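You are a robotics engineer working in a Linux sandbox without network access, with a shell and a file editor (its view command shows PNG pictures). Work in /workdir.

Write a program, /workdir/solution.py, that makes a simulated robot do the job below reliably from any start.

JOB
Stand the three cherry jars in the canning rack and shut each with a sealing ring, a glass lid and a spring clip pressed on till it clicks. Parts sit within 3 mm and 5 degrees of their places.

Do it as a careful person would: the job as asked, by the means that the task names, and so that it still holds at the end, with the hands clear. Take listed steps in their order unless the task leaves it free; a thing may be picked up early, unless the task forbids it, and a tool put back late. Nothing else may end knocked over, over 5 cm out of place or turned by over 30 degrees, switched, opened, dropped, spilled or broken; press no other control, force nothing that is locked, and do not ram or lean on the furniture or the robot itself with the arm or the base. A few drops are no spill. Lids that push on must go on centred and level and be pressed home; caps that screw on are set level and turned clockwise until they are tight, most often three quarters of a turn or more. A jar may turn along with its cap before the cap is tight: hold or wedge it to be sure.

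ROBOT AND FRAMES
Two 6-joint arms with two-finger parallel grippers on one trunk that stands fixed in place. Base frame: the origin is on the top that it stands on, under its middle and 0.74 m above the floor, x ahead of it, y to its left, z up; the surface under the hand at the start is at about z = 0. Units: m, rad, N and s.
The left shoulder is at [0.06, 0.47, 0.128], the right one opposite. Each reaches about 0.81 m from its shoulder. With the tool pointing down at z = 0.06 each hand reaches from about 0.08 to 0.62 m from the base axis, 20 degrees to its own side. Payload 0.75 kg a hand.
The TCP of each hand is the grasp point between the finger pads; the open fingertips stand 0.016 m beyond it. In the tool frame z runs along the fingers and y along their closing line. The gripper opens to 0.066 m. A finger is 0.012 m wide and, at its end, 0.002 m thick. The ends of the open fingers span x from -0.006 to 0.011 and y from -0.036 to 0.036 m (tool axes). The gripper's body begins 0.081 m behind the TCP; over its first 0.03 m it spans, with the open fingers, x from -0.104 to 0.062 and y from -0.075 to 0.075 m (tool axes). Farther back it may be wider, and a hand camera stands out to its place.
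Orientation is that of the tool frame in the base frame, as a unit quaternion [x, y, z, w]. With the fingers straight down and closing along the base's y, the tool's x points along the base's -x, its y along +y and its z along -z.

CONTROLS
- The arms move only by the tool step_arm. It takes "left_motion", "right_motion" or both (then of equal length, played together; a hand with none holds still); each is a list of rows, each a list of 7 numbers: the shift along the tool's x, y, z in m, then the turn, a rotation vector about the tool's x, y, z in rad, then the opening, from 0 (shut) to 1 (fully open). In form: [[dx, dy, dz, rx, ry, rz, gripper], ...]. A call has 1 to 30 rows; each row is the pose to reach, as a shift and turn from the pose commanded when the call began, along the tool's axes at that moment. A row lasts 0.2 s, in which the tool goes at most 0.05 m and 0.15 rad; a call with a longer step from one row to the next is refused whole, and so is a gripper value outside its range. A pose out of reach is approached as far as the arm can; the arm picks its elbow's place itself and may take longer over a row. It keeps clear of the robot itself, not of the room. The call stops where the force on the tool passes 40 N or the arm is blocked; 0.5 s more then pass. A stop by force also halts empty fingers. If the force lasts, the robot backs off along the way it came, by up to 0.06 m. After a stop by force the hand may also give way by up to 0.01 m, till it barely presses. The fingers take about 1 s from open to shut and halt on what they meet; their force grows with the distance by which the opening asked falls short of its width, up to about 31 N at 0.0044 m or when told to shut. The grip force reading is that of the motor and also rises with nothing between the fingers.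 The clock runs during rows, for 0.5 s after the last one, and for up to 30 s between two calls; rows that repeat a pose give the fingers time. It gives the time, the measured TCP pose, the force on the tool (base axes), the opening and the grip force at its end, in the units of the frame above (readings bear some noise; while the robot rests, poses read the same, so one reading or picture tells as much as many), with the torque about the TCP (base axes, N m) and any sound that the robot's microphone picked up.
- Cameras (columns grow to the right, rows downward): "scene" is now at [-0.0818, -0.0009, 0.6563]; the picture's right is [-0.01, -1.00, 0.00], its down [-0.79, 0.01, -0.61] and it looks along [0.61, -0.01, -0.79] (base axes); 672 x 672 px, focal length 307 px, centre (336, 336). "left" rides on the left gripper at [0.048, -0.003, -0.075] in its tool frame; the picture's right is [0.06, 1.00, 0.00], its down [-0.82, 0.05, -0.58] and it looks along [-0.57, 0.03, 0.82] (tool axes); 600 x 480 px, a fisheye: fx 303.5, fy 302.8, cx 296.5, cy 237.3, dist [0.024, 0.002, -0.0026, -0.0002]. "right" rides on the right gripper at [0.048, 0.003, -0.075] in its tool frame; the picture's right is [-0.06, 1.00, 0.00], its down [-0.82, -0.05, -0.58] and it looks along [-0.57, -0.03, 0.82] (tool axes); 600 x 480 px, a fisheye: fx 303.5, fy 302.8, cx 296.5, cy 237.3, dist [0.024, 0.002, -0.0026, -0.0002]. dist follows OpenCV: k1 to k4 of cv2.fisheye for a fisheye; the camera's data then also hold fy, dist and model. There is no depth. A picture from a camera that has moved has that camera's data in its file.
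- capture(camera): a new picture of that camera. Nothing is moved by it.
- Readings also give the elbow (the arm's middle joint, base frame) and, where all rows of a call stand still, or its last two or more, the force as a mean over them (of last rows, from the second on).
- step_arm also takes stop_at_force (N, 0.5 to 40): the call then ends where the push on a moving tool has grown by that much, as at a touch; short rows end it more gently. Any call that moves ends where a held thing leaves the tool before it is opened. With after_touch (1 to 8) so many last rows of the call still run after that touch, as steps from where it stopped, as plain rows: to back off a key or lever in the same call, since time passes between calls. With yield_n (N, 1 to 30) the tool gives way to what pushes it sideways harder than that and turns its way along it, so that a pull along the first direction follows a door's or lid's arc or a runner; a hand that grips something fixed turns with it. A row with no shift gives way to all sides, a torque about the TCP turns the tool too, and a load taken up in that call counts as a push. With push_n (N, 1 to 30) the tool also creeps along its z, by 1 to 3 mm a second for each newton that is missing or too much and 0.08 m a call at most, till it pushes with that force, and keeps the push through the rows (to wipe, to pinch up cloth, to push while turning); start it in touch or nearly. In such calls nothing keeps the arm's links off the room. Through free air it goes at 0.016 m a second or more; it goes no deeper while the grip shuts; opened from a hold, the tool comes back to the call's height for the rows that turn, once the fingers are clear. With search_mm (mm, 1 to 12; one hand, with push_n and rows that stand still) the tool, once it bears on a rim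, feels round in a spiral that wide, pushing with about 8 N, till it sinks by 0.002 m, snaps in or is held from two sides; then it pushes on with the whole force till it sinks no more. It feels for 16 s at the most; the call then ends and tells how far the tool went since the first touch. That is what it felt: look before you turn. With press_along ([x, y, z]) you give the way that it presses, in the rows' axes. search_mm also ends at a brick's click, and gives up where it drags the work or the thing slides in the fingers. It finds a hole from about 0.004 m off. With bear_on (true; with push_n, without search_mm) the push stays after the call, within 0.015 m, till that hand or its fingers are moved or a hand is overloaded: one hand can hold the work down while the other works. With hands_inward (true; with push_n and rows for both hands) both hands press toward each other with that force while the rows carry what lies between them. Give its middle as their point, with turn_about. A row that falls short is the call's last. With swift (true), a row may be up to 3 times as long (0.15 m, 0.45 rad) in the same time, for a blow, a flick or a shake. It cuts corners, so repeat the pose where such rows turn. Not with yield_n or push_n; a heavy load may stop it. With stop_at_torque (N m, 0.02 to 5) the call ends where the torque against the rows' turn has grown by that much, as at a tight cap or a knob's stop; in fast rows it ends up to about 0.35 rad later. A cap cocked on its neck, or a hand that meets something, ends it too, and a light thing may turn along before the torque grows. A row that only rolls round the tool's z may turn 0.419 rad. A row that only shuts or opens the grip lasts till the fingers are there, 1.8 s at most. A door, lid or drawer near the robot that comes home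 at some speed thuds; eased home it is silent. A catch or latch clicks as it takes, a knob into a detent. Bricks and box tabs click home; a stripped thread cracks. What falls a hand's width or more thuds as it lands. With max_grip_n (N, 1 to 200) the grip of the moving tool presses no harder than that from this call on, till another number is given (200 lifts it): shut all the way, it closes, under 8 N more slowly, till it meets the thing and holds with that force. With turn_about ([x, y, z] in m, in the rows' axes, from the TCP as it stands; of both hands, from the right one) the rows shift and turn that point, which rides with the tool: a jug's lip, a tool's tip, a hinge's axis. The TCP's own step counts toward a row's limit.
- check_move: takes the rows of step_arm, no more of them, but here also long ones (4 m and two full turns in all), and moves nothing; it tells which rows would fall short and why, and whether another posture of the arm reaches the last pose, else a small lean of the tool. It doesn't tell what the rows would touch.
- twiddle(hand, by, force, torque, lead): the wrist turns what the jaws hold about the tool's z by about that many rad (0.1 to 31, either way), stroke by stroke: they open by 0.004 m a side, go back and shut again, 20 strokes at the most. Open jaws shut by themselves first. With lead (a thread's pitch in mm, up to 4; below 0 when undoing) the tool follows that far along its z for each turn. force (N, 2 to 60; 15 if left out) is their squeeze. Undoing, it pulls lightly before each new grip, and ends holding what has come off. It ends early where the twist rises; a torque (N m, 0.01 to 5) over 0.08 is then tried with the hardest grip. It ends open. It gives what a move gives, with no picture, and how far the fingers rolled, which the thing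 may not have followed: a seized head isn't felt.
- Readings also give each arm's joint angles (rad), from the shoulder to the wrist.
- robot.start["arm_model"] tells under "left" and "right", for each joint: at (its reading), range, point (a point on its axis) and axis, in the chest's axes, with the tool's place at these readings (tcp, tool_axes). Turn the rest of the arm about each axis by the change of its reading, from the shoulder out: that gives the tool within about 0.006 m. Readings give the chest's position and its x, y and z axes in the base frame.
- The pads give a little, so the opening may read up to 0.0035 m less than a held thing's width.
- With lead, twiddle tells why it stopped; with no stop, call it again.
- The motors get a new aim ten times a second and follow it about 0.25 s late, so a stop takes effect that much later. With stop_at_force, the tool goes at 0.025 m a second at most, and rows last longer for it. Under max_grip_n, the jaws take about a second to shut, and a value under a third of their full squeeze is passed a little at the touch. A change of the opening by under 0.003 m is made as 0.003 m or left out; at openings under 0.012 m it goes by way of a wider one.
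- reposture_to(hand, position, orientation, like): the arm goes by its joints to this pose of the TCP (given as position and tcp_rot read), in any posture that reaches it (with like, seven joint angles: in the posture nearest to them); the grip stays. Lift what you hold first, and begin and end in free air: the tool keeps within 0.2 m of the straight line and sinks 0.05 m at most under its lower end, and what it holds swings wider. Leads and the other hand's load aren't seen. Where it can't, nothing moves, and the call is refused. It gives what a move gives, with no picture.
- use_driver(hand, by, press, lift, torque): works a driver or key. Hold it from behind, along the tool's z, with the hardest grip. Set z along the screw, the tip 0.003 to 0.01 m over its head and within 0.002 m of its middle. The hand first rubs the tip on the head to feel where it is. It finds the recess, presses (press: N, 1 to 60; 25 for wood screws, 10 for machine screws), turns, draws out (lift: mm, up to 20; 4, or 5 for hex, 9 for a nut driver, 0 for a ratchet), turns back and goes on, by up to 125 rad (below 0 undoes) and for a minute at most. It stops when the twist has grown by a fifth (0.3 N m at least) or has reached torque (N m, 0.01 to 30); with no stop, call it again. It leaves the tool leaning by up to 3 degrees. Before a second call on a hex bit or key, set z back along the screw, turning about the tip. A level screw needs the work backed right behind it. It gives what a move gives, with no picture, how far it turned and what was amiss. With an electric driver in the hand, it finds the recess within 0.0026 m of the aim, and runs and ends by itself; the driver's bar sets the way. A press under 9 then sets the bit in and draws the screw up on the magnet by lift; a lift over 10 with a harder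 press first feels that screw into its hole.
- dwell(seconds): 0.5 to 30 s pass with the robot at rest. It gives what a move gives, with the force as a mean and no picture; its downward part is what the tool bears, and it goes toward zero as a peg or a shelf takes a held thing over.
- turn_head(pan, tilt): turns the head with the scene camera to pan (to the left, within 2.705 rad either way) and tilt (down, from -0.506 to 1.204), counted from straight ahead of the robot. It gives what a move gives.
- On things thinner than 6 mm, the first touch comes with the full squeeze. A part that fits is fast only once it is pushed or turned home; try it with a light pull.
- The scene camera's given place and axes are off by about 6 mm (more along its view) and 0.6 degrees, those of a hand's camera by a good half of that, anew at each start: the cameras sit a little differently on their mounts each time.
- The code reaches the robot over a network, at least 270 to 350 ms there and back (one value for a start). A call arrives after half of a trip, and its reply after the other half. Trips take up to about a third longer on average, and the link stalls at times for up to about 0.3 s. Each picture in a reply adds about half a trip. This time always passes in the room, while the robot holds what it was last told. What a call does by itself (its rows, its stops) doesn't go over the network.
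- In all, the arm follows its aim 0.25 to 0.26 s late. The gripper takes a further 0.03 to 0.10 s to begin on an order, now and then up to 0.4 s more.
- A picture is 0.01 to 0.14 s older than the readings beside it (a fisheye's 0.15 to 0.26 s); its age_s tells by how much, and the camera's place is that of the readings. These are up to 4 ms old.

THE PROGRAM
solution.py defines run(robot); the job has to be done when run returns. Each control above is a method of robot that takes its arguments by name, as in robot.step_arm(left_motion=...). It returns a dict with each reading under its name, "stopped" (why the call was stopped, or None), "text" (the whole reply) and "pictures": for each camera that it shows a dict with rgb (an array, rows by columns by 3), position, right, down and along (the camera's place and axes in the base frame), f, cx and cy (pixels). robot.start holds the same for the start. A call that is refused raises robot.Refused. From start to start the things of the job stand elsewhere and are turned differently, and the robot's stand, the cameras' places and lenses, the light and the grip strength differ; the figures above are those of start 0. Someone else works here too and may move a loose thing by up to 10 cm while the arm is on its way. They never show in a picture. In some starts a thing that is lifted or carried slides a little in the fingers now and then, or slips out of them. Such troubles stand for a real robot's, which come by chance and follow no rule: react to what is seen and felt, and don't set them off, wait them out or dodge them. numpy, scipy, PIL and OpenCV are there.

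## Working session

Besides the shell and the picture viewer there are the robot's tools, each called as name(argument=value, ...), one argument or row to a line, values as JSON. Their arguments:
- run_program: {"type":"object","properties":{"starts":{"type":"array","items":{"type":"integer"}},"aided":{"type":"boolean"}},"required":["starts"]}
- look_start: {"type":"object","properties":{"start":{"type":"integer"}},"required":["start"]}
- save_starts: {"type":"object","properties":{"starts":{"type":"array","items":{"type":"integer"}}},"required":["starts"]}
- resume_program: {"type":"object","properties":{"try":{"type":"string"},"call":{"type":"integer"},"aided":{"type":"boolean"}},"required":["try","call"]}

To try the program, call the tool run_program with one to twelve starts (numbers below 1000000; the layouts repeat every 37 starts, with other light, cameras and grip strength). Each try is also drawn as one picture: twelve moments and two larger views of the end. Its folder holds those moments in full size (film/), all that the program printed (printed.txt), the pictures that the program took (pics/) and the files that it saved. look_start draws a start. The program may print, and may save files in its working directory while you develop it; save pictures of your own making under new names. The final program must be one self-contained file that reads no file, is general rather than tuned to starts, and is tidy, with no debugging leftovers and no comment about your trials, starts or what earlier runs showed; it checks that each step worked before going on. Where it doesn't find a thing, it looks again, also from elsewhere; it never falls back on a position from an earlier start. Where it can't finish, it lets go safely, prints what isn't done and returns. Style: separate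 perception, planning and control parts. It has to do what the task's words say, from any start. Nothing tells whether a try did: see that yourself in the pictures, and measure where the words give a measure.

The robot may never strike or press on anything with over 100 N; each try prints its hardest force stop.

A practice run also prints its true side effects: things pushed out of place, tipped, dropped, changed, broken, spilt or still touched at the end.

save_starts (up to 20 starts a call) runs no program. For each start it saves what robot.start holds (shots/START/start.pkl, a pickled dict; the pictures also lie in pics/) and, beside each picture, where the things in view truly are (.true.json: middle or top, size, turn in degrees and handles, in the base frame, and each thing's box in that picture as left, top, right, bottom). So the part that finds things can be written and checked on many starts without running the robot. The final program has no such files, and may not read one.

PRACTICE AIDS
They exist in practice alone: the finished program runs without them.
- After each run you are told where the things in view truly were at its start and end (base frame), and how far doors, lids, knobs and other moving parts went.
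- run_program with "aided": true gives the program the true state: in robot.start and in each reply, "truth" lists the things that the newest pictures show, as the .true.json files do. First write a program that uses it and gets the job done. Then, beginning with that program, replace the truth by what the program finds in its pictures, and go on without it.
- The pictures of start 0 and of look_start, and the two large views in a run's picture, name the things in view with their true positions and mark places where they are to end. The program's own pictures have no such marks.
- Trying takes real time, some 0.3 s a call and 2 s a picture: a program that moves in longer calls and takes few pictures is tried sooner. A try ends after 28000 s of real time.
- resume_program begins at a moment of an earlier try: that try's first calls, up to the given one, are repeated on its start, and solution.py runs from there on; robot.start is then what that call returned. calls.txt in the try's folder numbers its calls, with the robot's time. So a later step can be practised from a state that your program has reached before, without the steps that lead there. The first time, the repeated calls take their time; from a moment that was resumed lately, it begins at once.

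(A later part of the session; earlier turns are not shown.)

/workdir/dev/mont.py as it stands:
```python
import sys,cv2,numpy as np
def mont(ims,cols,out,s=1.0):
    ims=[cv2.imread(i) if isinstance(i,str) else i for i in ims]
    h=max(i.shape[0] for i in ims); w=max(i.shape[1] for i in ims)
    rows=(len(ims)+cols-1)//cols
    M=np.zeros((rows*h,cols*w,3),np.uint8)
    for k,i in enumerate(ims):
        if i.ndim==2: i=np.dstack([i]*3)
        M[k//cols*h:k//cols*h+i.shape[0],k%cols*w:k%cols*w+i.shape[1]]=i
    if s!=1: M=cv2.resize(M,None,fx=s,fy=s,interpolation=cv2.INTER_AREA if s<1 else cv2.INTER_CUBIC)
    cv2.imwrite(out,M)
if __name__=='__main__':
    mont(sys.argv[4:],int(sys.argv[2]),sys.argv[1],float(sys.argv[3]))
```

run_program(
  starts=[1024,1025,1026,1027,1028,1029,1030,1031,1032,1033,1034,1035],
)

```text
start 1024: the program ran to its end; ended at 1647 s after 721 calls; force stops 0; side effects: none; picture: runs/039_start1024/film.png
truly, at the start (base frame, m): canning rack middle [0.35, 0.045, 0.023], turned -1.0 degrees; open cherry jar middle [0.108, 0.098, 0.042], turned -179.0 degrees; sealing ring middle [0.236, -0.152, 0.022], turned -89.0 degrees; glass lid middle [0.369, -0.122, 0.018], turned 166.0 degrees; open cherry jar middle [0.093, 0.287, 0.042], turned 160.0 degrees; sealing ring middle [0.238, -0.242, 0.022], turned -89.0 degrees; glass lid middle [0.378, -0.23, 0.018], turned -54.0 degrees; open cherry jar middle [0.222, 0.257, 0.042], turned -144.0 degrees; sealing ring middle [0.24, -0.332, 0.022], turned -89.0 degrees; glass lid middle [0.341, -0.453, 0.01], turned 171.0 degrees; spring clip middle [0.293, 0.457, 0.013], turned -78.0 degrees; spring clip middle [0.394, 0.462, 0.011], turned 76.0 degrees; spring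 clip middle [0.2, 0.525, 0.007], turned -98.0 degrees; ring board middle [0.283, -0.241, 0.011], turned -89.0 degrees; leaflet middle [0.62, 0.106, 0.133], turned -89.0 degrees; clip board middle [0.344, 0.366, 0.019], turned -88.0 degrees
truly, at the end (base frame, m): canning rack middle [0.35, 0.045, 0.023], turned -1.0 degrees; open cherry jar middle [0.351, 0.107, 0.052], turned -100.0 degrees; sealing ring middle [0.352, 0.103, 0.094], turned -174.0 degrees; glass lid middle [0.351, 0.108, 0.096], turned 58.0 degrees; open cherry jar middle [0.296, 0.016, 0.052], turned -156.0 degrees; sealing ring middle [0.297, 0.011, 0.094], turned -164.0 degrees; glass lid middle [0.404, 0.013, 0.096], turned 73.0 degrees; open cherry jar middle [0.403, 0.013, 0.052], turned -129.0 degrees; sealing ring middle [0.399, 0.011, 0.094], turned 118.0 degrees; glass lid middle [0.295, 0.016, 0.096], turned 92.0 degrees; spring clip middle [0.403, 0.013, 0.099], turned -61.0 degrees; spring clip middle [0.351, 0.107, 0.099], turned -2.0 degrees; spring clip middle [0.296, 0.016, 0.099], turned -166.0 degrees; clip board middle [0.344, 0.366, 0.019], turned -88.0 degrees; canning pot middle [0.578, 0.51, 0.085], turned -90.0 degrees; ring board middle [0.283, -0.242, 0.011], turned -89.0 degrees
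All three jars are in the rack and shut.

start 1025: the program ran to its end; ended at 1599 s after 708 calls; force stops 0; side effects: none; picture: runs/039_start1025/film.png
truly, at the start (base frame, m): canning rack middle [0.348, 0.042, 0.023], turned -87.0 degrees; open cherry jar middle [0.139, 0.052, 0.042], turned -44.0 degrees; sealing ring middle [0.278, -0.155, 0.022], turned -90.0 degrees; glass lid middle [0.471, -0.217, 0.01], turned -104.0 degrees; open cherry jar middle [0.283, 0.371, 0.042], turned 95.0 degrees; sealing ring middle [0.278, -0.245, 0.022], turned -90.0 degrees; glass lid middle [0.366, -0.207, 0.018], turned -94.0 degrees; open cherry jar middle [0.24, 0.488, 0.042], turned -165.0 degrees; sealing ring middle [0.278, -0.335, 0.022], turned -90.0 degrees; glass lid middle [0.057, -0.306, 0.01], turned -65.0 degrees; spring clip middle [0.483, 0.307, 0.007], turned 27.0 degrees; spring clip middle [0.188, 0.319, 0.007], turned 91.0 degrees; spring clip middle [0.406, 0.227, 0.011], turned 21.0 degrees; ring board middle [0.323, -0.245, 0.011], turned -90.0 degrees; leaflet middle [0.625, 0.028, 0.133], turned -92.0 degrees; clip board middle [0.384, 0.364, 0.019], turned -91.0 degrees
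truly, at the end (base frame, m): canning rack middle [0.348, 0.042, 0.023], turned -87.0 degrees; open cherry jar middle [0.32, -0.014, 0.052], turned -44.0 degrees; sealing ring middle [0.31, 0.092, 0.094], turned 123.0 degrees; glass lid middle [0.314, 0.094, 0.096], turned 32.0 degrees; open cherry jar middle [0.409, 0.045, 0.052], turned 77.0 degrees; sealing ring middle [0.405, 0.042, 0.094], turned 124.0 degrees; glass lid middle [0.409, 0.045, 0.096], turned 60.0 degrees; open cherry jar middle [0.314, 0.095, 0.052], turned 109.0 degrees; sealing ring middle [0.324, -0.01, 0.094], turned -48.0 degrees; glass lid middle [0.32, -0.014, 0.096], turned 174.0 degrees; spring clip middle [0.409, 0.045, 0.099], turned -58.0 degrees; spring clip middle [0.314, 0.095, 0.099], turned 123.0 degrees; spring clip middle [0.32, -0.014, 0.099], turned -42.0 degrees; clip board middle [0.384, 0.364, 0.019], turned -91.0 degrees; canning pot middle [0.628, 0.51, 0.085], turned -90.0 degrees; ring board middle [0.323, -0.245, 0.011], turned -90.0 degrees
lid for cup 1: the right arm was stopped: stopped in row 7 (right hand): the held thing left the tool; the commanded pose is now the measured one
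lid for cup 1: it has fallen
All three jars are in the rack and shut.

start 1026: the program ran to its end; ended at 1674 s after 740 calls; force stops 0; side effects: none; picture: runs/039_start1026/film.png
truly, at the start (base frame, m): canning rack middle [0.307, -0.008, 0.023], turned 93.0 degrees; open cherry jar middle [0.485, 0.201, 0.042], turned 56.0 degrees; sealing ring middle [0.273, -0.198, 0.022], turned -91.0 degrees; glass lid middle [0.514, -0.335, 0.01], turned -165.0 degrees; open cherry jar middle [0.246, 0.313, 0.042], turned 72.0 degrees; sealing ring middle [0.272, -0.288, 0.022], turned -91.0 degrees; glass lid middle [0.479, -0.177, 0.01], turned 89.0 degrees; open cherry jar middle [0.146, 0.358, 0.042], turned -53.0 degrees; sealing ring middle [0.27, -0.378, 0.022], turned -91.0 degrees; glass lid middle [0.267, -0.475, 0.01], turned 106.0 degrees; spring clip middle [0.257, 0.194, 0.007], turned -33.0 degrees; spring clip middle [0.335, 0.183, 0.012], turned 100.0 degrees; spring clip middle [0.423, 0.454, 0.013], turned 44.0 degrees; ring board middle [0.317, -0.288, 0.011], turned -91.0 degrees; leaflet middle [0.648, 0.043, 0.133], turned -86.0 degrees; clip board middle [0.391, 0.306, 0.019], turned -90.0 degrees
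truly, at the end (base frame, m): canning rack middle [0.307, -0.008, 0.023], turned 93.0 degrees; open cherry jar middle [0.341, -0.06, 0.052], turned 26.0 degrees; sealing ring middle [0.331, 0.045, 0.094], turned 123.0 degrees; glass lid middle [0.341, -0.06, 0.096], turned -56.0 degrees; open cherry jar middle [0.336, 0.048, 0.052], turned -126.0 degrees; sealing ring middle [0.345, -0.057, 0.094], turned -56.0 degrees; glass lid middle [0.246, -0.011, 0.096], turned 141.0 degrees; open cherry jar middle [0.245, -0.012, 0.052], turned 159.0 degrees; sealing ring middle [0.247, -0.007, 0.094], turned -13.0 degrees; glass lid middle [0.336, 0.048, 0.096], turned 30.0 degrees; spring clip middle [0.341, -0.06, 0.099], turned -58.0 degrees; spring clip middle [0.245, -0.012, 0.099], turned -12.0 degrees; spring clip middle [0.336, 0.048, 0.099], turned 123.0 degrees; ring board middle [0.317, -0.289, 0.011], turned -91.0 degrees; clip board middle [0.391, 0.306, 0.019], turned -90.0 degrees; canning pot middle [0.628, 0.46, 0.085], turned -90.0 degrees
ring for cup 1: it does not sit as it should
ring for cup 1: it does not sit as it should
All three jars are in the rack and shut.

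start 1027: the program ran to its end; ended at 1640 s after 709 calls; force stops 0; side effects: none; picture: runs/039_start1027/film.png
truly, at the start (base frame, m): canning rack middle [0.313, 0.098, 0.023], turned 12.0 degrees; open cherry jar middle [0.105, 0.276, 0.042], turned 159.0 degrees; sealing ring middle [0.284, -0.151, 0.022], turned -88.0 degrees; glass lid middle [0.166, -0.183, 0.01], turned -27.0 degrees; open cherry jar middle [0.237, 0.482, 0.042], turned -49.0 degrees; sealing ring middle [0.287, -0.241, 0.022], turned -88.0 degrees; glass lid middle [0.399, -0.3, 0.018], turned 12.0 degrees; open cherry jar middle [0.249, 0.308, 0.042], turned 56.0 degrees; sealing ring middle [0.289, -0.331, 0.022], turned -88.0 degrees; glass lid middle [0.139, -0.317, 0.01], turned 114.0 degrees; spring clip middle [0.305, 0.432, 0.011], turned 142.0 degrees; spring clip middle [0.421, 0.379, 0.014], turned 96.0 degrees; spring clip middle [0.463, 0.505, 0.007], turned 93.0 degrees; ring board middle [0.332, -0.24, 0.011], turned -88.0 degrees; leaflet middle [0.62, 0.14, 0.133], turned -81.0 degrees; clip board middle [0.375, 0.423, 0.019], turned -87.0 degrees
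truly, at the end (base frame, m): canning rack middle [0.313, 0.098, 0.023], turned 12.0 degrees; open cherry jar middle [0.372, 0.079, 0.052], turned -46.0 degrees; sealing ring middle [0.297, 0.155, 0.094], turned 147.0 degrees; glass lid middle [0.3, 0.159, 0.096], turned 66.0 degrees; open cherry jar middle [0.3, 0.159, 0.052], turned 175.0 degrees; sealing ring middle [0.372, 0.075, 0.094], turned 178.0 degrees; glass lid middle [0.268, 0.056, 0.096], turned 176.0 degrees; open cherry jar middle [0.267, 0.056, 0.052], turned -73.0 degrees; sealing ring middle [0.263, 0.054, 0.094], turned 117.0 degrees; glass lid middle [0.372, 0.078, 0.096], turned 20.0 degrees; spring clip middle [0.372, 0.079, 0.099], turned 177.0 degrees; spring clip middle [0.267, 0.056, 0.099], turned -63.0 degrees; spring clip middle [0.3, 0.159, 0.099], turned 146.0 degrees; clip board middle [0.374, 0.423, 0.019], turned -87.0 degrees; canning pot middle [0.628, 0.56, 0.085], turned -90.0 degrees; ring board middle [0.332, -0.24, 0.011], turned -88.0 degrees
lid for cup 1: there is no free way for the arm
All three jars are in the rack and shut.

start 1028: the program ran to its end; ended at 1662 s after 711 calls; force stops 0; side effects: none; picture: runs/039_start1028/film.png
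truly, at the start (base frame, m): canning rack middle [0.403, -0.094, 0.023], turned -174.0 degrees; open cherry jar middle [0.226, 0.092, 0.042], turned 42.0 degrees; sealing ring middle [0.278, -0.305, 0.022], turned -90.0 degrees; glass lid middle [0.168, -0.357, 0.01], turned -126.0 degrees; open cherry jar middle [0.301, 0.184, 0.042], turned -93.0 degrees; sealing ring middle [0.278, -0.395, 0.022], turned -90.0 degrees; glass lid middle [0.489, -0.365, 0.01], turned -74.0 degrees; open cherry jar middle [0.052, 0.247, 0.042], turned 71.0 degrees; sealing ring middle [0.278, -0.485, 0.022], turned -90.0 degrees; glass lid middle [0.36, -0.515, 0.018], turned 100.0 degrees; spring clip middle [0.166, -0.108, 0.007], turned 78.0 degrees; spring clip middle [0.203, 0.188, 0.007], turned -97.0 degrees; spring clip middle [0.446, 0.105, 0.015], turned -3.0 degrees; ring board middle [0.323, -0.395, 0.011], turned -90.0 degrees; canning pot middle [0.628, 0.36, 0.085], turned -90.0 degrees; clip board middle [0.43, 0.23, 0.019], turned -84.0 degrees
truly, at the end (base frame, m): canning rack middle [0.403, -0.094, 0.023], turned -174.0 degrees; open cherry jar middle [0.347, -0.069, 0.052], turned 25.0 degrees; sealing ring middle [0.414, -0.152, 0.094], turned -54.0 degrees; glass lid middle [0.41, -0.156, 0.096], turned 28.0 degrees; open cherry jar middle [0.41, -0.155, 0.052], turned -124.0 degrees; sealing ring middle [0.351, -0.066, 0.094], turned -54.0 degrees; glass lid middle [0.348, -0.068, 0.096], turned 93.0 degrees; open cherry jar middle [0.454, -0.057, 0.052], turned 10.0 degrees; sealing ring middle [0.449, -0.058, 0.094], turned 97.0 degrees; glass lid middle [0.454, -0.057, 0.096], turned 172.0 degrees; spring clip middle [0.41, -0.155, 0.099],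 turned -53.0 degrees; spring clip middle [0.454, -0.057, 0.099], turned -99.0 degrees; spring clip middle [0.347, -0.069, 0.099], turned -54.0 degrees; ring board middle [0.323, -0.395, 0.011], turned -90.0 degrees
jar for cup 2: the left arm can't get to where it is needed
All three jars are in the rack and shut.

start 1029: the program ran to its end; ended at 1786 s after 774 calls; force stops 0; side effects: none; picture: runs/039_start1029/film.png
truly, at the start (base frame, m): canning rack middle [0.363, 0.049, 0.023], turned -88.0 degrees; open cherry jar middle [0.277, 0.361, 0.042], turned -48.0 degrees; sealing ring middle [0.278, -0.155, 0.022], turned -90.0 degrees; glass lid middle [0.412, -0.168, 0.018], turned -160.0 degrees; open cherry jar middle [0.187, 0.214, 0.042], turned 44.0 degrees; sealing ring middle [0.278, -0.245, 0.022], turned -90.0 degrees; glass lid middle [0.508, -0.279, 0.01], turned 1.0 degrees; open cherry jar middle [0.148, 0.355, 0.042], turned 41.0 degrees; sealing ring middle [0.278, -0.335, 0.022], turned -90.0 degrees; glass lid middle [0.496, -0.412, 0.01], turned 81.0 degrees; spring clip middle [0.453, 0.474, 0.012], turned -153.0 degrees; spring clip middle [0.493, 0.28, 0.007], turned -87.0 degrees; spring clip middle [0.343, 0.49, 0.013], turned 107.0 degrees; ring board middle [0.323, -0.245, 0.011], turned -90.0 degrees; clip board middle [0.411, 0.349, 0.019], turned -82.0 degrees; leaflet middle [0.666, 0.053, 0.133], turned -90.0 degrees
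truly, at the end (base frame, m): canning rack middle [0.363, 0.049, 0.023], turned -88.0 degrees; open cherry jar middle [0.331, 0.102, 0.052], turned -6.0 degrees; sealing ring middle [0.331, 0.097, 0.094], turned -177.0 degrees; glass lid middle [0.425, 0.052, 0.096], turned 85.0 degrees; open cherry jar middle [0.425, 0.051, 0.052], turned 65.0 degrees; sealing ring middle [0.421, 0.049, 0.094], turned 122.0 degrees; glass lid middle [0.333, -0.006, 0.096], turned 28.0 degrees; open cherry jar middle [0.333, -0.006, 0.052], turned -91.0 degrees; sealing ring middle [0.328, -0.008, 0.094], turned 108.0 degrees; glass lid middle [0.33, 0.103, 0.096], turned -110.0 degrees; spring clip middle [0.331, 0.102, 0.099], turned 1.0 degrees; spring clip middle [0.425, 0.051, 0.099], turned 121.0 degrees; spring clip middle [0.333, -0.006, 0.099], turned 106.0 degrees; clip board middle [0.408, 0.348, 0.019], turned -81.0 degrees; ring board middle [0.323, -0.245, 0.011], turned -90.0 degrees; canning pot middle [0.628, 0.51, 0.085], turned -90.0 degrees
clip for cup 1: the fingers did not close on it as they should
clip for cup 1: the left arm was stopped: stopped in row 3 (left hand): the held thing left the tool; the commanded pose is now the measured one
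All three jars are in the rack and shut.

start 1030: the program ran to its end; ended at 1938 s after 838 calls; force stops 0; side effects: none; picture: runs/039_start1030/film.png
truly, at the start (base frame, m): canning rack middle [0.385, -0.003, 0.023], turned 1.0 degrees; open cherry jar middle [0.114, 0.175, 0.042], turned 122.0 degrees; sealing ring middle [0.271, -0.199, 0.022], turned -92.0 degrees; glass lid middle [0.58, -0.226, 0.01], turned 132.0 degrees; open cherry jar middle [0.153, 0.325, 0.042], turned -10.0 degrees; sealing ring middle [0.267, -0.289, 0.022], turned -92.0 degrees; glass lid middle [0.415, -0.17, 0.018], turned -173.0 degrees; open cherry jar middle [0.274, 0.427, 0.042], turned 174.0 degrees; sealing ring middle [0.264, -0.378, 0.022], turned -92.0 degrees; glass lid middle [0.482, -0.349, 0.01], turned 43.0 degrees; spring clip middle [0.3, 0.371, 0.007], turned 25.0 degrees; spring clip middle [0.413, 0.364, 0.015], turned -59.0 degrees; spring clip middle [0.356, 0.205, 0.012], turned 117.0 degrees; ring board middle [0.313, -0.29, 0.011], turned -92.0 degrees; clip board middle [0.385, 0.329, 0.019], turned -78.0 degrees; leaflet middle [0.663, 0.054, 0.133], turned -93.0 degrees
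truly, at the end (base frame, m): canning rack middle [0.385, -0.003, 0.023], turned 1.0 degrees; open cherry jar middle [0.384, 0.059, 0.052], turned 171.0 degrees; sealing ring middle [0.384, 0.054, 0.094], turned 178.0 degrees; glass lid middle [0.331, -0.035, 0.096], turned 130.0 degrees; open cherry jar middle [0.439, -0.033, 0.052], turned -113.0 degrees; sealing ring middle [0.336, -0.032, 0.094], turned -58.0 degrees; glass lid middle [0.44, -0.034, 0.096], turned -84.0 degrees; open cherry jar middle [0.332, -0.035, 0.052], turned 132.0 degrees; sealing ring middle [0.435, -0.034, 0.094], turned 106.0 degrees; glass lid middle [0.385, 0.059, 0.096], turned -31.0 degrees; spring clip middle [0.332, -0.035, 0.099], turned -59.0 degrees; spring clip middle [0.384, 0.059, 0.099], turned 0.0 degrees; spring clip middle [0.439, -0.033, 0.099], turned -104.0 degrees; clip board middle [0.384, 0.329, 0.019], turned -78.0 degrees; ring board middle [0.312, -0.29, 0.011], turned -92.0 degrees; canning pot middle [0.628, 0.46, 0.085], turned -90.0 degrees
jar for cup 1: it does not go down on to its seat
lid for cup 1: the right arm was stopped: stopped in row 6 (right hand): the held thing left the tool; the commanded pose is now the measured one
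lid for cup 1: it has fallen
clip for cup 1: the left arm was stopped: stopped in row 6 (left hand): the held thing left the tool; the commanded pose is now the measured one
clip for cup 1: it has fallen
All three jars are in the rack and shut.

start 1031: the program ran to its end; ended at 1448 s after 643 calls; force stops 0; side effects: none; picture: runs/039_start1031/film.png
truly, at the start (base frame, m): canning rack middle [0.329, -0.014, 0.023], turned -83.0 degrees; open cherry jar middle [0.24, 0.182, 0.042], turned -1.0 degrees; sealing ring middle [0.251, -0.238, 0.022], turned -84.0 degrees; glass lid middle [0.477, -0.229, 0.01], turned -121.0 degrees; open cherry jar middle [0.273, 0.444, 0.042], turned -26.0 degrees; sealing ring middle [0.261, -0.327, 0.022], turned -84.0 degrees; glass lid middle [0.365, -0.431, 0.018], turned -63.0 degrees; open cherry jar middle [0.168, 0.337, 0.042], turned 147.0 degrees; sealing ring middle [0.27, -0.417, 0.022], turned -84.0 degrees; glass lid middle [0.579, -0.336, 0.01], turned 107.0 degrees; spring clip middle [0.48, -0.033, 0.007], turned -106.0 degrees; spring clip middle [0.473, 0.225, 0.007], turned -24.0 degrees; spring clip middle [0.308, 0.215, 0.011], turned 82.0 degrees; ring board middle [0.306, -0.323, 0.011], turned -84.0 degrees; leaflet middle [0.661, 0.003, 0.133], turned -91.0 degrees; clip board middle [0.373, 0.323, 0.019], turned -93.0 degrees
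truly, at the end (base frame, m): canning rack middle [0.329, -0.014, 0.023], turned -83.0 degrees; open cherry jar middle [0.306, -0.071, 0.052], turned -115.0 degrees; sealing ring middle [0.287, 0.034, 0.094], turned 115.0 degrees; glass lid middle [0.1, -0.183, 0.01], turned 56.0 degrees; open cherry jar middle [0.291, 0.036, 0.052], turned 137.0 degrees; sealing ring middle [0.359, -0.045, 0.027], turned 56.0 degrees; glass lid middle [0.392, -0.005, 0.096], turned -106.0 degrees; open cherry jar middle [0.391, -0.006, 0.052], turned 125.0 degrees; sealing ring middle [0.387, -0.006, 0.094], turned 94.0 degrees; glass lid middle [0.291, 0.035, 0.096], turned 70.0 degrees; spring clip middle [0.48, -0.033, 0.007], turned -106.0 degrees; spring clip middle [0.291, 0.036, 0.099], turned -69.0 degrees; spring clip middle [0.391, -0.006, 0.099], turned 97.0 degrees; ring board middle [0.306, -0.323, 0.011], turned -84.0 degrees; clip board middle [0.374, 0.323, 0.019], turned -93.0 degrees; canning pot middle [0.628, 0.46, 0.085], turned -90.0 degrees
lid for cup 2: the ring under it is no longer in its place
ring for cup 2: there is no way to get it to its seat
ring for cup 2: there is no way to get it to its seat
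ring for cup 2: there is no way to get it to its seat
ring for cup 2: there is no way to get it to its seat
ring for cup 2: there is no way to get it to its seat
ring for cup 2: there is no way to get it to its seat
ring for cup 2: there is no way to get it to its seat
ring for cup 2: there is no way to get it to its seat
ring for cup 2: there is no way to get it to its seat
ring for cup 2: there is no way to get it to its seat
ring for cup 2: there is no way to get it to its seat
ring for cup 2: there is no way to get it to its seat
ring for cup 2: there is no way to get it to its seat
Not done: ring for cup 2; lid for cup 2; clip for cup 2

start 1032: the program ran to its end; ended at 1717 s after 786 calls; force stops 0; side effects: none; picture: runs/039_start1032/film.png
truly, at the start (base frame, m): canning rack middle [0.243, 0.049, 0.023], turned 11.0 degrees; open cherry jar middle [0.186, 0.271, 0.042], turned -66.0 degrees; sealing ring middle [0.199, -0.147, 0.022], turned -90.0 degrees; glass lid middle [0.336, -0.211, 0.018], turned -89.0 degrees; open cherry jar middle [0.077, 0.269, 0.042], turned 75.0 degrees; sealing ring middle [0.199, -0.237, 0.022], turned -90.0 degrees; glass lid middle [0.431, -0.003, 0.01], turned 25.0 degrees; open cherry jar middle [0.196, 0.52, 0.042], turned -116.0 degrees; sealing ring middle [0.2, -0.327, 0.022], turned -90.0 degrees; glass lid middle [0.316, -0.434, 0.01], turned 2.0 degrees; spring clip middle [0.386, 0.531, 0.007], turned 122.0 degrees; spring clip middle [0.315, 0.523, 0.011], turned 17.0 degrees; spring clip middle [0.282, 0.439, 0.015], turned -82.0 degrees; leaflet middle [0.597, 0.067, 0.133], turned -86.0 degrees; clip board middle [0.33, 0.367, 0.019], turned -84.0 degrees; ring board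 middle [0.244, -0.237, 0.011], turned -90.0 degrees
truly, at the end (base frame, m): canning rack middle [0.243, 0.049, 0.023], turned 11.0 degrees; open cherry jar middle [0.301, 0.029, 0.052], turned -56.0 degrees; sealing ring middle [0.197, 0.013, 0.094], turned -18.0 degrees; glass lid middle [0.232, 0.111, 0.096], turned 55.0 degrees; open cherry jar middle [0.232, 0.11, 0.052], turned 118.0 degrees; sealing ring middle [0.302, 0.024, 0.094], turned -168.0 degrees; glass lid middle [0.197, 0.009, 0.096], turned 15.0 degrees; open cherry jar middle [0.196, 0.008, 0.052], turned 48.0 degrees; sealing ring middle [0.228, 0.107, 0.094], turned 132.0 degrees; glass lid middle [0.302, 0.03, 0.096], turned 77.0 degrees; spring clip middle [0.196, 0.008, 0.099], turned 160.0 degrees; spring clip middle [0.232, 0.11, 0.099], turned -50.0 degrees; spring clip middle [0.301, 0.029, 0.099], turned 11.0 degrees; clip board middle [0.33, 0.367, 0.019], turned -84.0 degrees; canning pot middle [0.578, 0.51, 0.085], turned -90.0 degrees; ring board middle [0.244, -0.237, 0.011], turned -90.0 degrees
clip for cup 3: the left arm was stopped: stopped in row 8 (left hand): the held thing left the tool; the commanded pose is now the measured one
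clip for cup 3: it has fallen
All three jars are in the rack and shut.

start 1033: the program ran to its end; ended at 1510 s after 668 calls; force stops 0; side effects: none; picture: runs/039_start1033/film.png
truly, at the start (base frame, m): canning rack middle [0.313, -0.003, 0.023], turned -95.0 degrees; open cherry jar middle [0.134, 0.199, 0.042], turned -96.0 degrees; sealing ring middle [0.272, -0.193, 0.022], turned -93.0 degrees; glass lid middle [0.49, -0.33, 0.01], turned -102.0 degrees; open cherry jar middle [0.048, 0.224, 0.042], turned -33.0 degrees; sealing ring middle [0.267, -0.283, 0.022], turned -93.0 degrees; glass lid middle [0.467, -0.184, 0.01], turned 155.0 degrees; open cherry jar middle [0.274, 0.307, 0.042], turned -57.0 degrees; sealing ring middle [0.262, -0.373, 0.022], turned -93.0 degrees; glass lid middle [0.269, -0.507, 0.01], turned 26.0 degrees; spring clip middle [0.215, 0.402, 0.007], turned 17.0 degrees; spring clip middle [0.46, 0.344, 0.011], turned 88.0 degrees; spring clip middle [0.37, 0.418, 0.015], turned -107.0 degrees; ring board middle [0.312, -0.285, 0.011], turned -93.0 degrees; clip board middle [0.413, 0.296, 0.019], turned -81.0 degrees; leaflet middle [0.642, 0.03, 0.133], turned -87.0 degrees
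truly, at the end (base frame, m): canning rack middle [0.313, -0.003, 0.023], turned -95.0 degrees; open cherry jar middle [0.374, -0.009, 0.052], turned -68.0 degrees; sealing ring middle [0.287, 0.049, 0.094], turned -170.0 degrees; glass lid middle [0.374, -0.01, 0.096], turned 67.0 degrees; open cherry jar middle [0.277, -0.054, 0.052], turned 2.0 degrees; sealing ring middle [0.369, -0.01, 0.094], turned 99.0 degrees; glass lid middle [0.276, -0.055, 0.096], turned -152.0 degrees; open cherry jar middle [0.286, 0.054, 0.052], turned -80.0 degrees; sealing ring middle [0.281, -0.052, 0.094], turned -65.0 degrees; glass lid middle [0.286, 0.053, 0.096], turned 2.0 degrees; spring clip middle [0.374, -0.009, 0.099], turned -82.0 degrees; spring clip middle [0.286, 0.054, 0.099], turned 9.0 degrees; spring clip middle [0.277, -0.054, 0.099], turned 113.0 degrees; ring board middle [0.312, -0.285, 0.011], turned -93.0 degrees; clip board middle [0.413, 0.296, 0.019], turned -81.0 degrees
All three jars are in the rack and shut.

start 1034: the program ran to its end; ended at 1570 s after 695 calls; force stops 0; side effects: none; picture: runs/039_start1034/film.png
truly, at the start (base frame, m): canning rack middle [0.324, 0.039, 0.023], turned -88.0 degrees; open cherry jar middle [0.265, 0.411, 0.042], turned -71.0 degrees; sealing ring middle [0.225, -0.173, 0.022], turned -82.0 degrees; glass lid middle [0.348, -0.235, 0.018], turned 28.0 degrees; open cherry jar middle [0.132, 0.309, 0.042], turned -61.0 degrees; sealing ring middle [0.238, -0.262, 0.022], turned -82.0 degrees; glass lid middle [0.489, -0.168, 0.01], turned -178.0 degrees; open cherry jar middle [0.221, 0.541, 0.042], turned 91.0 degrees; sealing ring middle [0.251, -0.351, 0.022], turned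 -82.0 degrees; glass lid middle [0.377, -0.344, 0.018], turned 51.0 degrees; spring clip middle [0.49, 0.162, 0.007], turned 110.0 degrees; spring clip middle [0.402, 0.227, 0.015], turned 8.0 degrees; spring clip middle [0.434, 0.492, 0.011], turned -171.0 degrees; ring board middle [0.283, -0.256, 0.011], turned -82.0 degrees; clip board middle [0.388, 0.345, 0.019], turned -90.0 degrees; leaflet middle [0.654, 0.031, 0.133], turned -91.0 degrees
truly, at the end (base frame, m): canning rack middle [0.324, 0.039, 0.023], turned -88.0 degrees; open cherry jar middle [0.386, 0.042, 0.052], turned -112.0 degrees; sealing ring middle [0.288, 0.089, 0.094], turned 124.0 degrees; glass lid middle [0.386, 0.042, 0.096], turned 164.0 degrees; open cherry jar middle [0.296, -0.016, 0.052], turned -61.0 degrees; sealing ring middle [0.3, -0.013, 0.094], turned -56.0 degrees; glass lid middle [0.296, -0.016, 0.096], turned 90.0 degrees; open cherry jar middle [0.292, 0.092, 0.052], turned 49.0 degrees; sealing ring middle [0.382, 0.041, 0.094], turned 107.0 degrees; glass lid middle [0.291, 0.092, 0.096], turned -156.0 degrees; spring clip middle [0.296, -0.016, 0.099], turned 122.0 degrees; spring clip middle [0.386, 0.042, 0.099], turned 106.0 degrees; spring clip middle [0.292, 0.092, 0.099], turned 123.0 degrees; clip board middle [0.388, 0.345, 0.019], turned -90.0 degrees; ring board middle [0.282, -0.256, 0.011], turned -81.0 degrees; canning pot middle [0.628, 0.51, 0.085], turned -90.0 degrees
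All three jars are in the rack and shut.

start 1035: the program ran to its end; ended at 1533 s after 677 calls; force stops 0; side effects: none; picture: runs/039_start1035/film.png
truly, at the start (base frame, m): canning rack middle [0.316, 0.097, 0.023], turned -93.0 degrees; open cherry jar middle [0.131, 0.05, 0.042], turned -44.0 degrees; sealing ring middle [0.19, -0.091, 0.022], turned -89.0 degrees; glass lid middle [0.277, -0.398, 0.01], turned 66.0 degrees; open cherry jar middle [0.104, 0.234, 0.042], turned -7.0 degrees; sealing ring middle [0.191, -0.181, 0.022], turned -89.0 degrees; glass lid middle [0.415, -0.131, 0.01], turned 180.0 degrees; open cherry jar middle [0.226, 0.441, 0.042], turned 28.0 degrees; sealing ring middle [0.193, -0.271, 0.022], turned -89.0 degrees; glass lid middle [0.276, -0.162, 0.018], turned -4.0 degrees; spring clip middle [0.403, 0.488, 0.007], turned -57.0 degrees; spring clip middle [0.297, 0.536, 0.011], turned 20.0 degrees; spring clip middle [0.305, 0.349, 0.016], turned -78.0 degrees; ring board middle [0.237, -0.18, 0.011], turned -89.0 degrees; leaflet middle [0.586, 0.106, 0.133], turned -88.0 degrees; clip board middle [0.343, 0.385, 0.019], turned -86.0 degrees
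truly, at the end (base frame, m): canning rack middle [0.316, 0.096, 0.023], turned -93.0 degrees; open cherry jar middle [0.286, 0.152, 0.052], turned 8.0 degrees; sealing ring middle [0.38, 0.09, 0.094], turned -139.0 degrees; glass lid middle [0.378, 0.094, 0.096], turned -63.0 degrees; open cherry jar middle [0.377, 0.094, 0.052], turned 3.0 degrees; sealing ring middle [0.283, 0.049, 0.094], turned -17.0 degrees; glass lid middle [0.281, 0.044, 0.096], turned 95.0 degrees; open cherry jar middle [0.282, 0.045, 0.052], turned -44.0 degrees; sealing ring middle [0.286, 0.147, 0.094], turned 175.0 degrees; glass lid middle [0.286, 0.151, 0.096], turned 32.0 degrees; spring clip middle [0.282, 0.045, 0.099], turned -18.0 degrees; spring clip middle [0.377, 0.094, 0.099], turned 43.0 degrees; spring clip middle [0.286, 0.152, 0.099], turned -3.0 degrees; clip board middle [0.343, 0.385, 0.019], turned -86.0 degrees; canning pot middle [0.578, 0.56, 0.085], turned -90.0 degrees
All three jars are in the rack and shut.
```

```bash
cd /workdir; ls runs | tail -15; cat runs/039_start1031/printed.txt; ls runs/039_start1031 runs/039_start1031/film; ls runs/039_start1031/pics | wc -l
```

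```text
038_start96
038_start97
038_start98
039_start1024
039_start1025
039_start1026
039_start1027
039_start1028
039_start1029
039_start1030
039_start1031
039_start1032
039_start1033
039_start1034
039_start1035
lid for cup 2: the ring under it is no longer in its place
ring for cup 2: there is no way to get it to its seat
ring for cup 2: there is no way to get it to its seat
ring for cup 2: there is no way to get it to its seat
ring for cup 2: there is no way to get it to its seat
ring for cup 2: there is no way to get it to its seat
ring for cup 2: there is no way to get it to its seat
ring for cup 2: there is no way to get it to its seat
ring for cup 2: there is no way to get it to its seat
ring for cup 2: there is no way to get it to its seat
ring for cup 2: there is no way to get it to its seat
ring for cup 2: there is no way to get it to its seat
ring for cup 2: there is no way to get it to its seat
ring for cup 2: there is no way to get it to its seat
Not done: ring for cup 2; lid for cup 2; clip for cup 2
runs/039_start1031:
calls.txt
film
film.png
pics
printed.txt
solution.py

runs/039_start1031/film:
00_0s.png
01_46s.png
02_92s.png
03_138s.png
04_229s.png
05_319s.png
06_493s.png
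07_677s.png
08_887s.png
09_1047s.png
10_1236s.png
11_1448s.png
296
```

```bash
cd /workdir; wc -l dev/src/*; cat dev/lib2.py
```

```text
   316 dev/src/10_geometry.py
    46 dev/src/20_parts.py
   149 dev/src/30_calibration.py
   364 dev/src/40_finding.py
   122 dev/src/45_fallen.py
   318 dev/src/50_planning.py
   357 dev/src/55_handling.py
   253 dev/src/60_control.py
    97 dev/src/70_workcell.py
   248 dev/src/80_scout.py
   291 dev/src/90_job.py
  2561 total
import sys,pickle,glob,json
sys.path.insert(0,'/workdir/dev')
exec(''.join(open(f).read() for f in sorted(glob.glob('/workdir/dev/src/*.py'))))
from mont import mont
np.set_printoptions(precision=1,suppress=True,linewidth=200)
deg=np.degrees;sys._cls=globals()
KIND={'open cherry jar':'jar','sealing ring':'ring','glass lid':'lid','spring clip':'clip'}
CENTRE={'clip':-.0065*Z,'lid':.0095*Z,'jar':.0425*Z,'ring':.0045*X+.0015*Z}
def mm(v): return (np.asarray(v)*1e3).round(1)
def folder(run): return sorted(glob.glob(f'/workdir/runs/{run}*'))[0] if not run.startswith('/') else run
class Run:
    def __init__(s,run):
        s.dir=folder(run);d=pickle.load(open(s.dir+'/log.pkl','rb'));s.log={e[0]:e for e in d['log']};s.views={v['n']:v for v in d['views']};s.files=dict(zip(s.views,sorted([f for f in glob.glob(s.dir+'/pics/*.png') if '/000_' not in f],key=lambda f:int(f.split('/')[-1].split('_')[0]))[-len(s.views):]))
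    def job(s,k=-1): return pickle.load(open(sorted(glob.glob(s.dir+'/ck_*'),key=lambda f:int(f.split('_')[-1][:-4]))[k],'rb'))[1]
    def view(s,n):
        v=s.views[n];w=View.__new__(View);vars(w).update(v['view']);w.rgb=cv2.imread(s.files[n])[...,::-1].astype(np.float32)
        w.fields={};w.clear=np.ones(w.rgb.shape[:2],np.float32);w.rack=v.get('seen_rack');w.n=n
        if w.tool is not None: hide_hand(w,v['width'])
        return w
def hide_hand(view,width):
    fingers = np.r_[finger_points(width), [(-0.06, y, -0.06) for y in (-0.08, 0.08)]]
    for side in (-1, 1): view.hide(apply(view.tool, fingers[fingers[:, 1] * side >= 0]))
    view.clear[view.clear.shape[0] * 5 // 6:] = 0.0
def bgr(v): return np.ascontiguousarray(np.clip(v.rgb,0,255).astype(np.uint8)[...,::-1])
def crop(v,p,half=100,s=2,draw=None,gain=1,label=None):
    c=v.project(np.array(p)); M=np.array([[s,0,-s*(c[0]-half)],[0,s,-s*(c[1]-half)]])
    im=cv2.warpAffine(np.clip(bgr(v)*float(gain),0,255).astype(np.uint8),M,(int(2*half*s),int(2*half*s)),flags=cv2.INTER_CUBIC)
    for pts,col in (draw or []):
        px=v.project(pts).reshape(-1,2)@M[:,:2].T+M[:,2]
        for x in px:
            if np.all(np.abs(x)<5000): cv2.circle(im,tuple(np.rint(x*8).astype(int).tolist()),6,col,-1,cv2.LINE_AA,3)
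    if label: cv2.putText(im,label,(2,12),0,.45,(0,255,255))
    return im
def marks(th,w,col=(255,0,255)): return (shown_marks(look_of(th),th.frame,w)[0],col)
def calls(R,a,b,side):
    arm=R.job().cell.arms[side];arm.heard=[];last=None
    for n in range(a,b+1):
        if n not in R.log: continue
        _,k,kw,rep=R.log[n];arm.read(rep);rows=kw.get(side+'_motion')
        print(n,k[:4],rows and len(rows),'tip',mm(apply(arm.tool,TIP)),'dq',mm(arm.q-last) if last is not None else arm.q.round(2).tolist(),'F',rep[side+'_wrist_force'],'w',mm(arm.width),rows and mm(rows[-1][:3]));last=arm.q
def truth_thing(R,n,kind,near,yaw=0.):
    v=R.views[n];C=[t for t in v['truth'] if KIND.get(t['name'])==kind];t=min(C,key=lambda t:norm(near-np.array(t['centre'])))
    rk=[t for w in R.views.values() for t in w['truth'] if t['name']=='canning rack' and w['n']<=n][-1]
    g=((v.get('seen_rack') if v.get('seen_rack') is not None else v['rack'])[:3,3]-rk['centre'])*[1,1,0]
    Rm=turn(2,yaw);return Thing(kind,pose(np.array(t['centre'])+g-Rm@CENTRE[kind],Rm)),t
```

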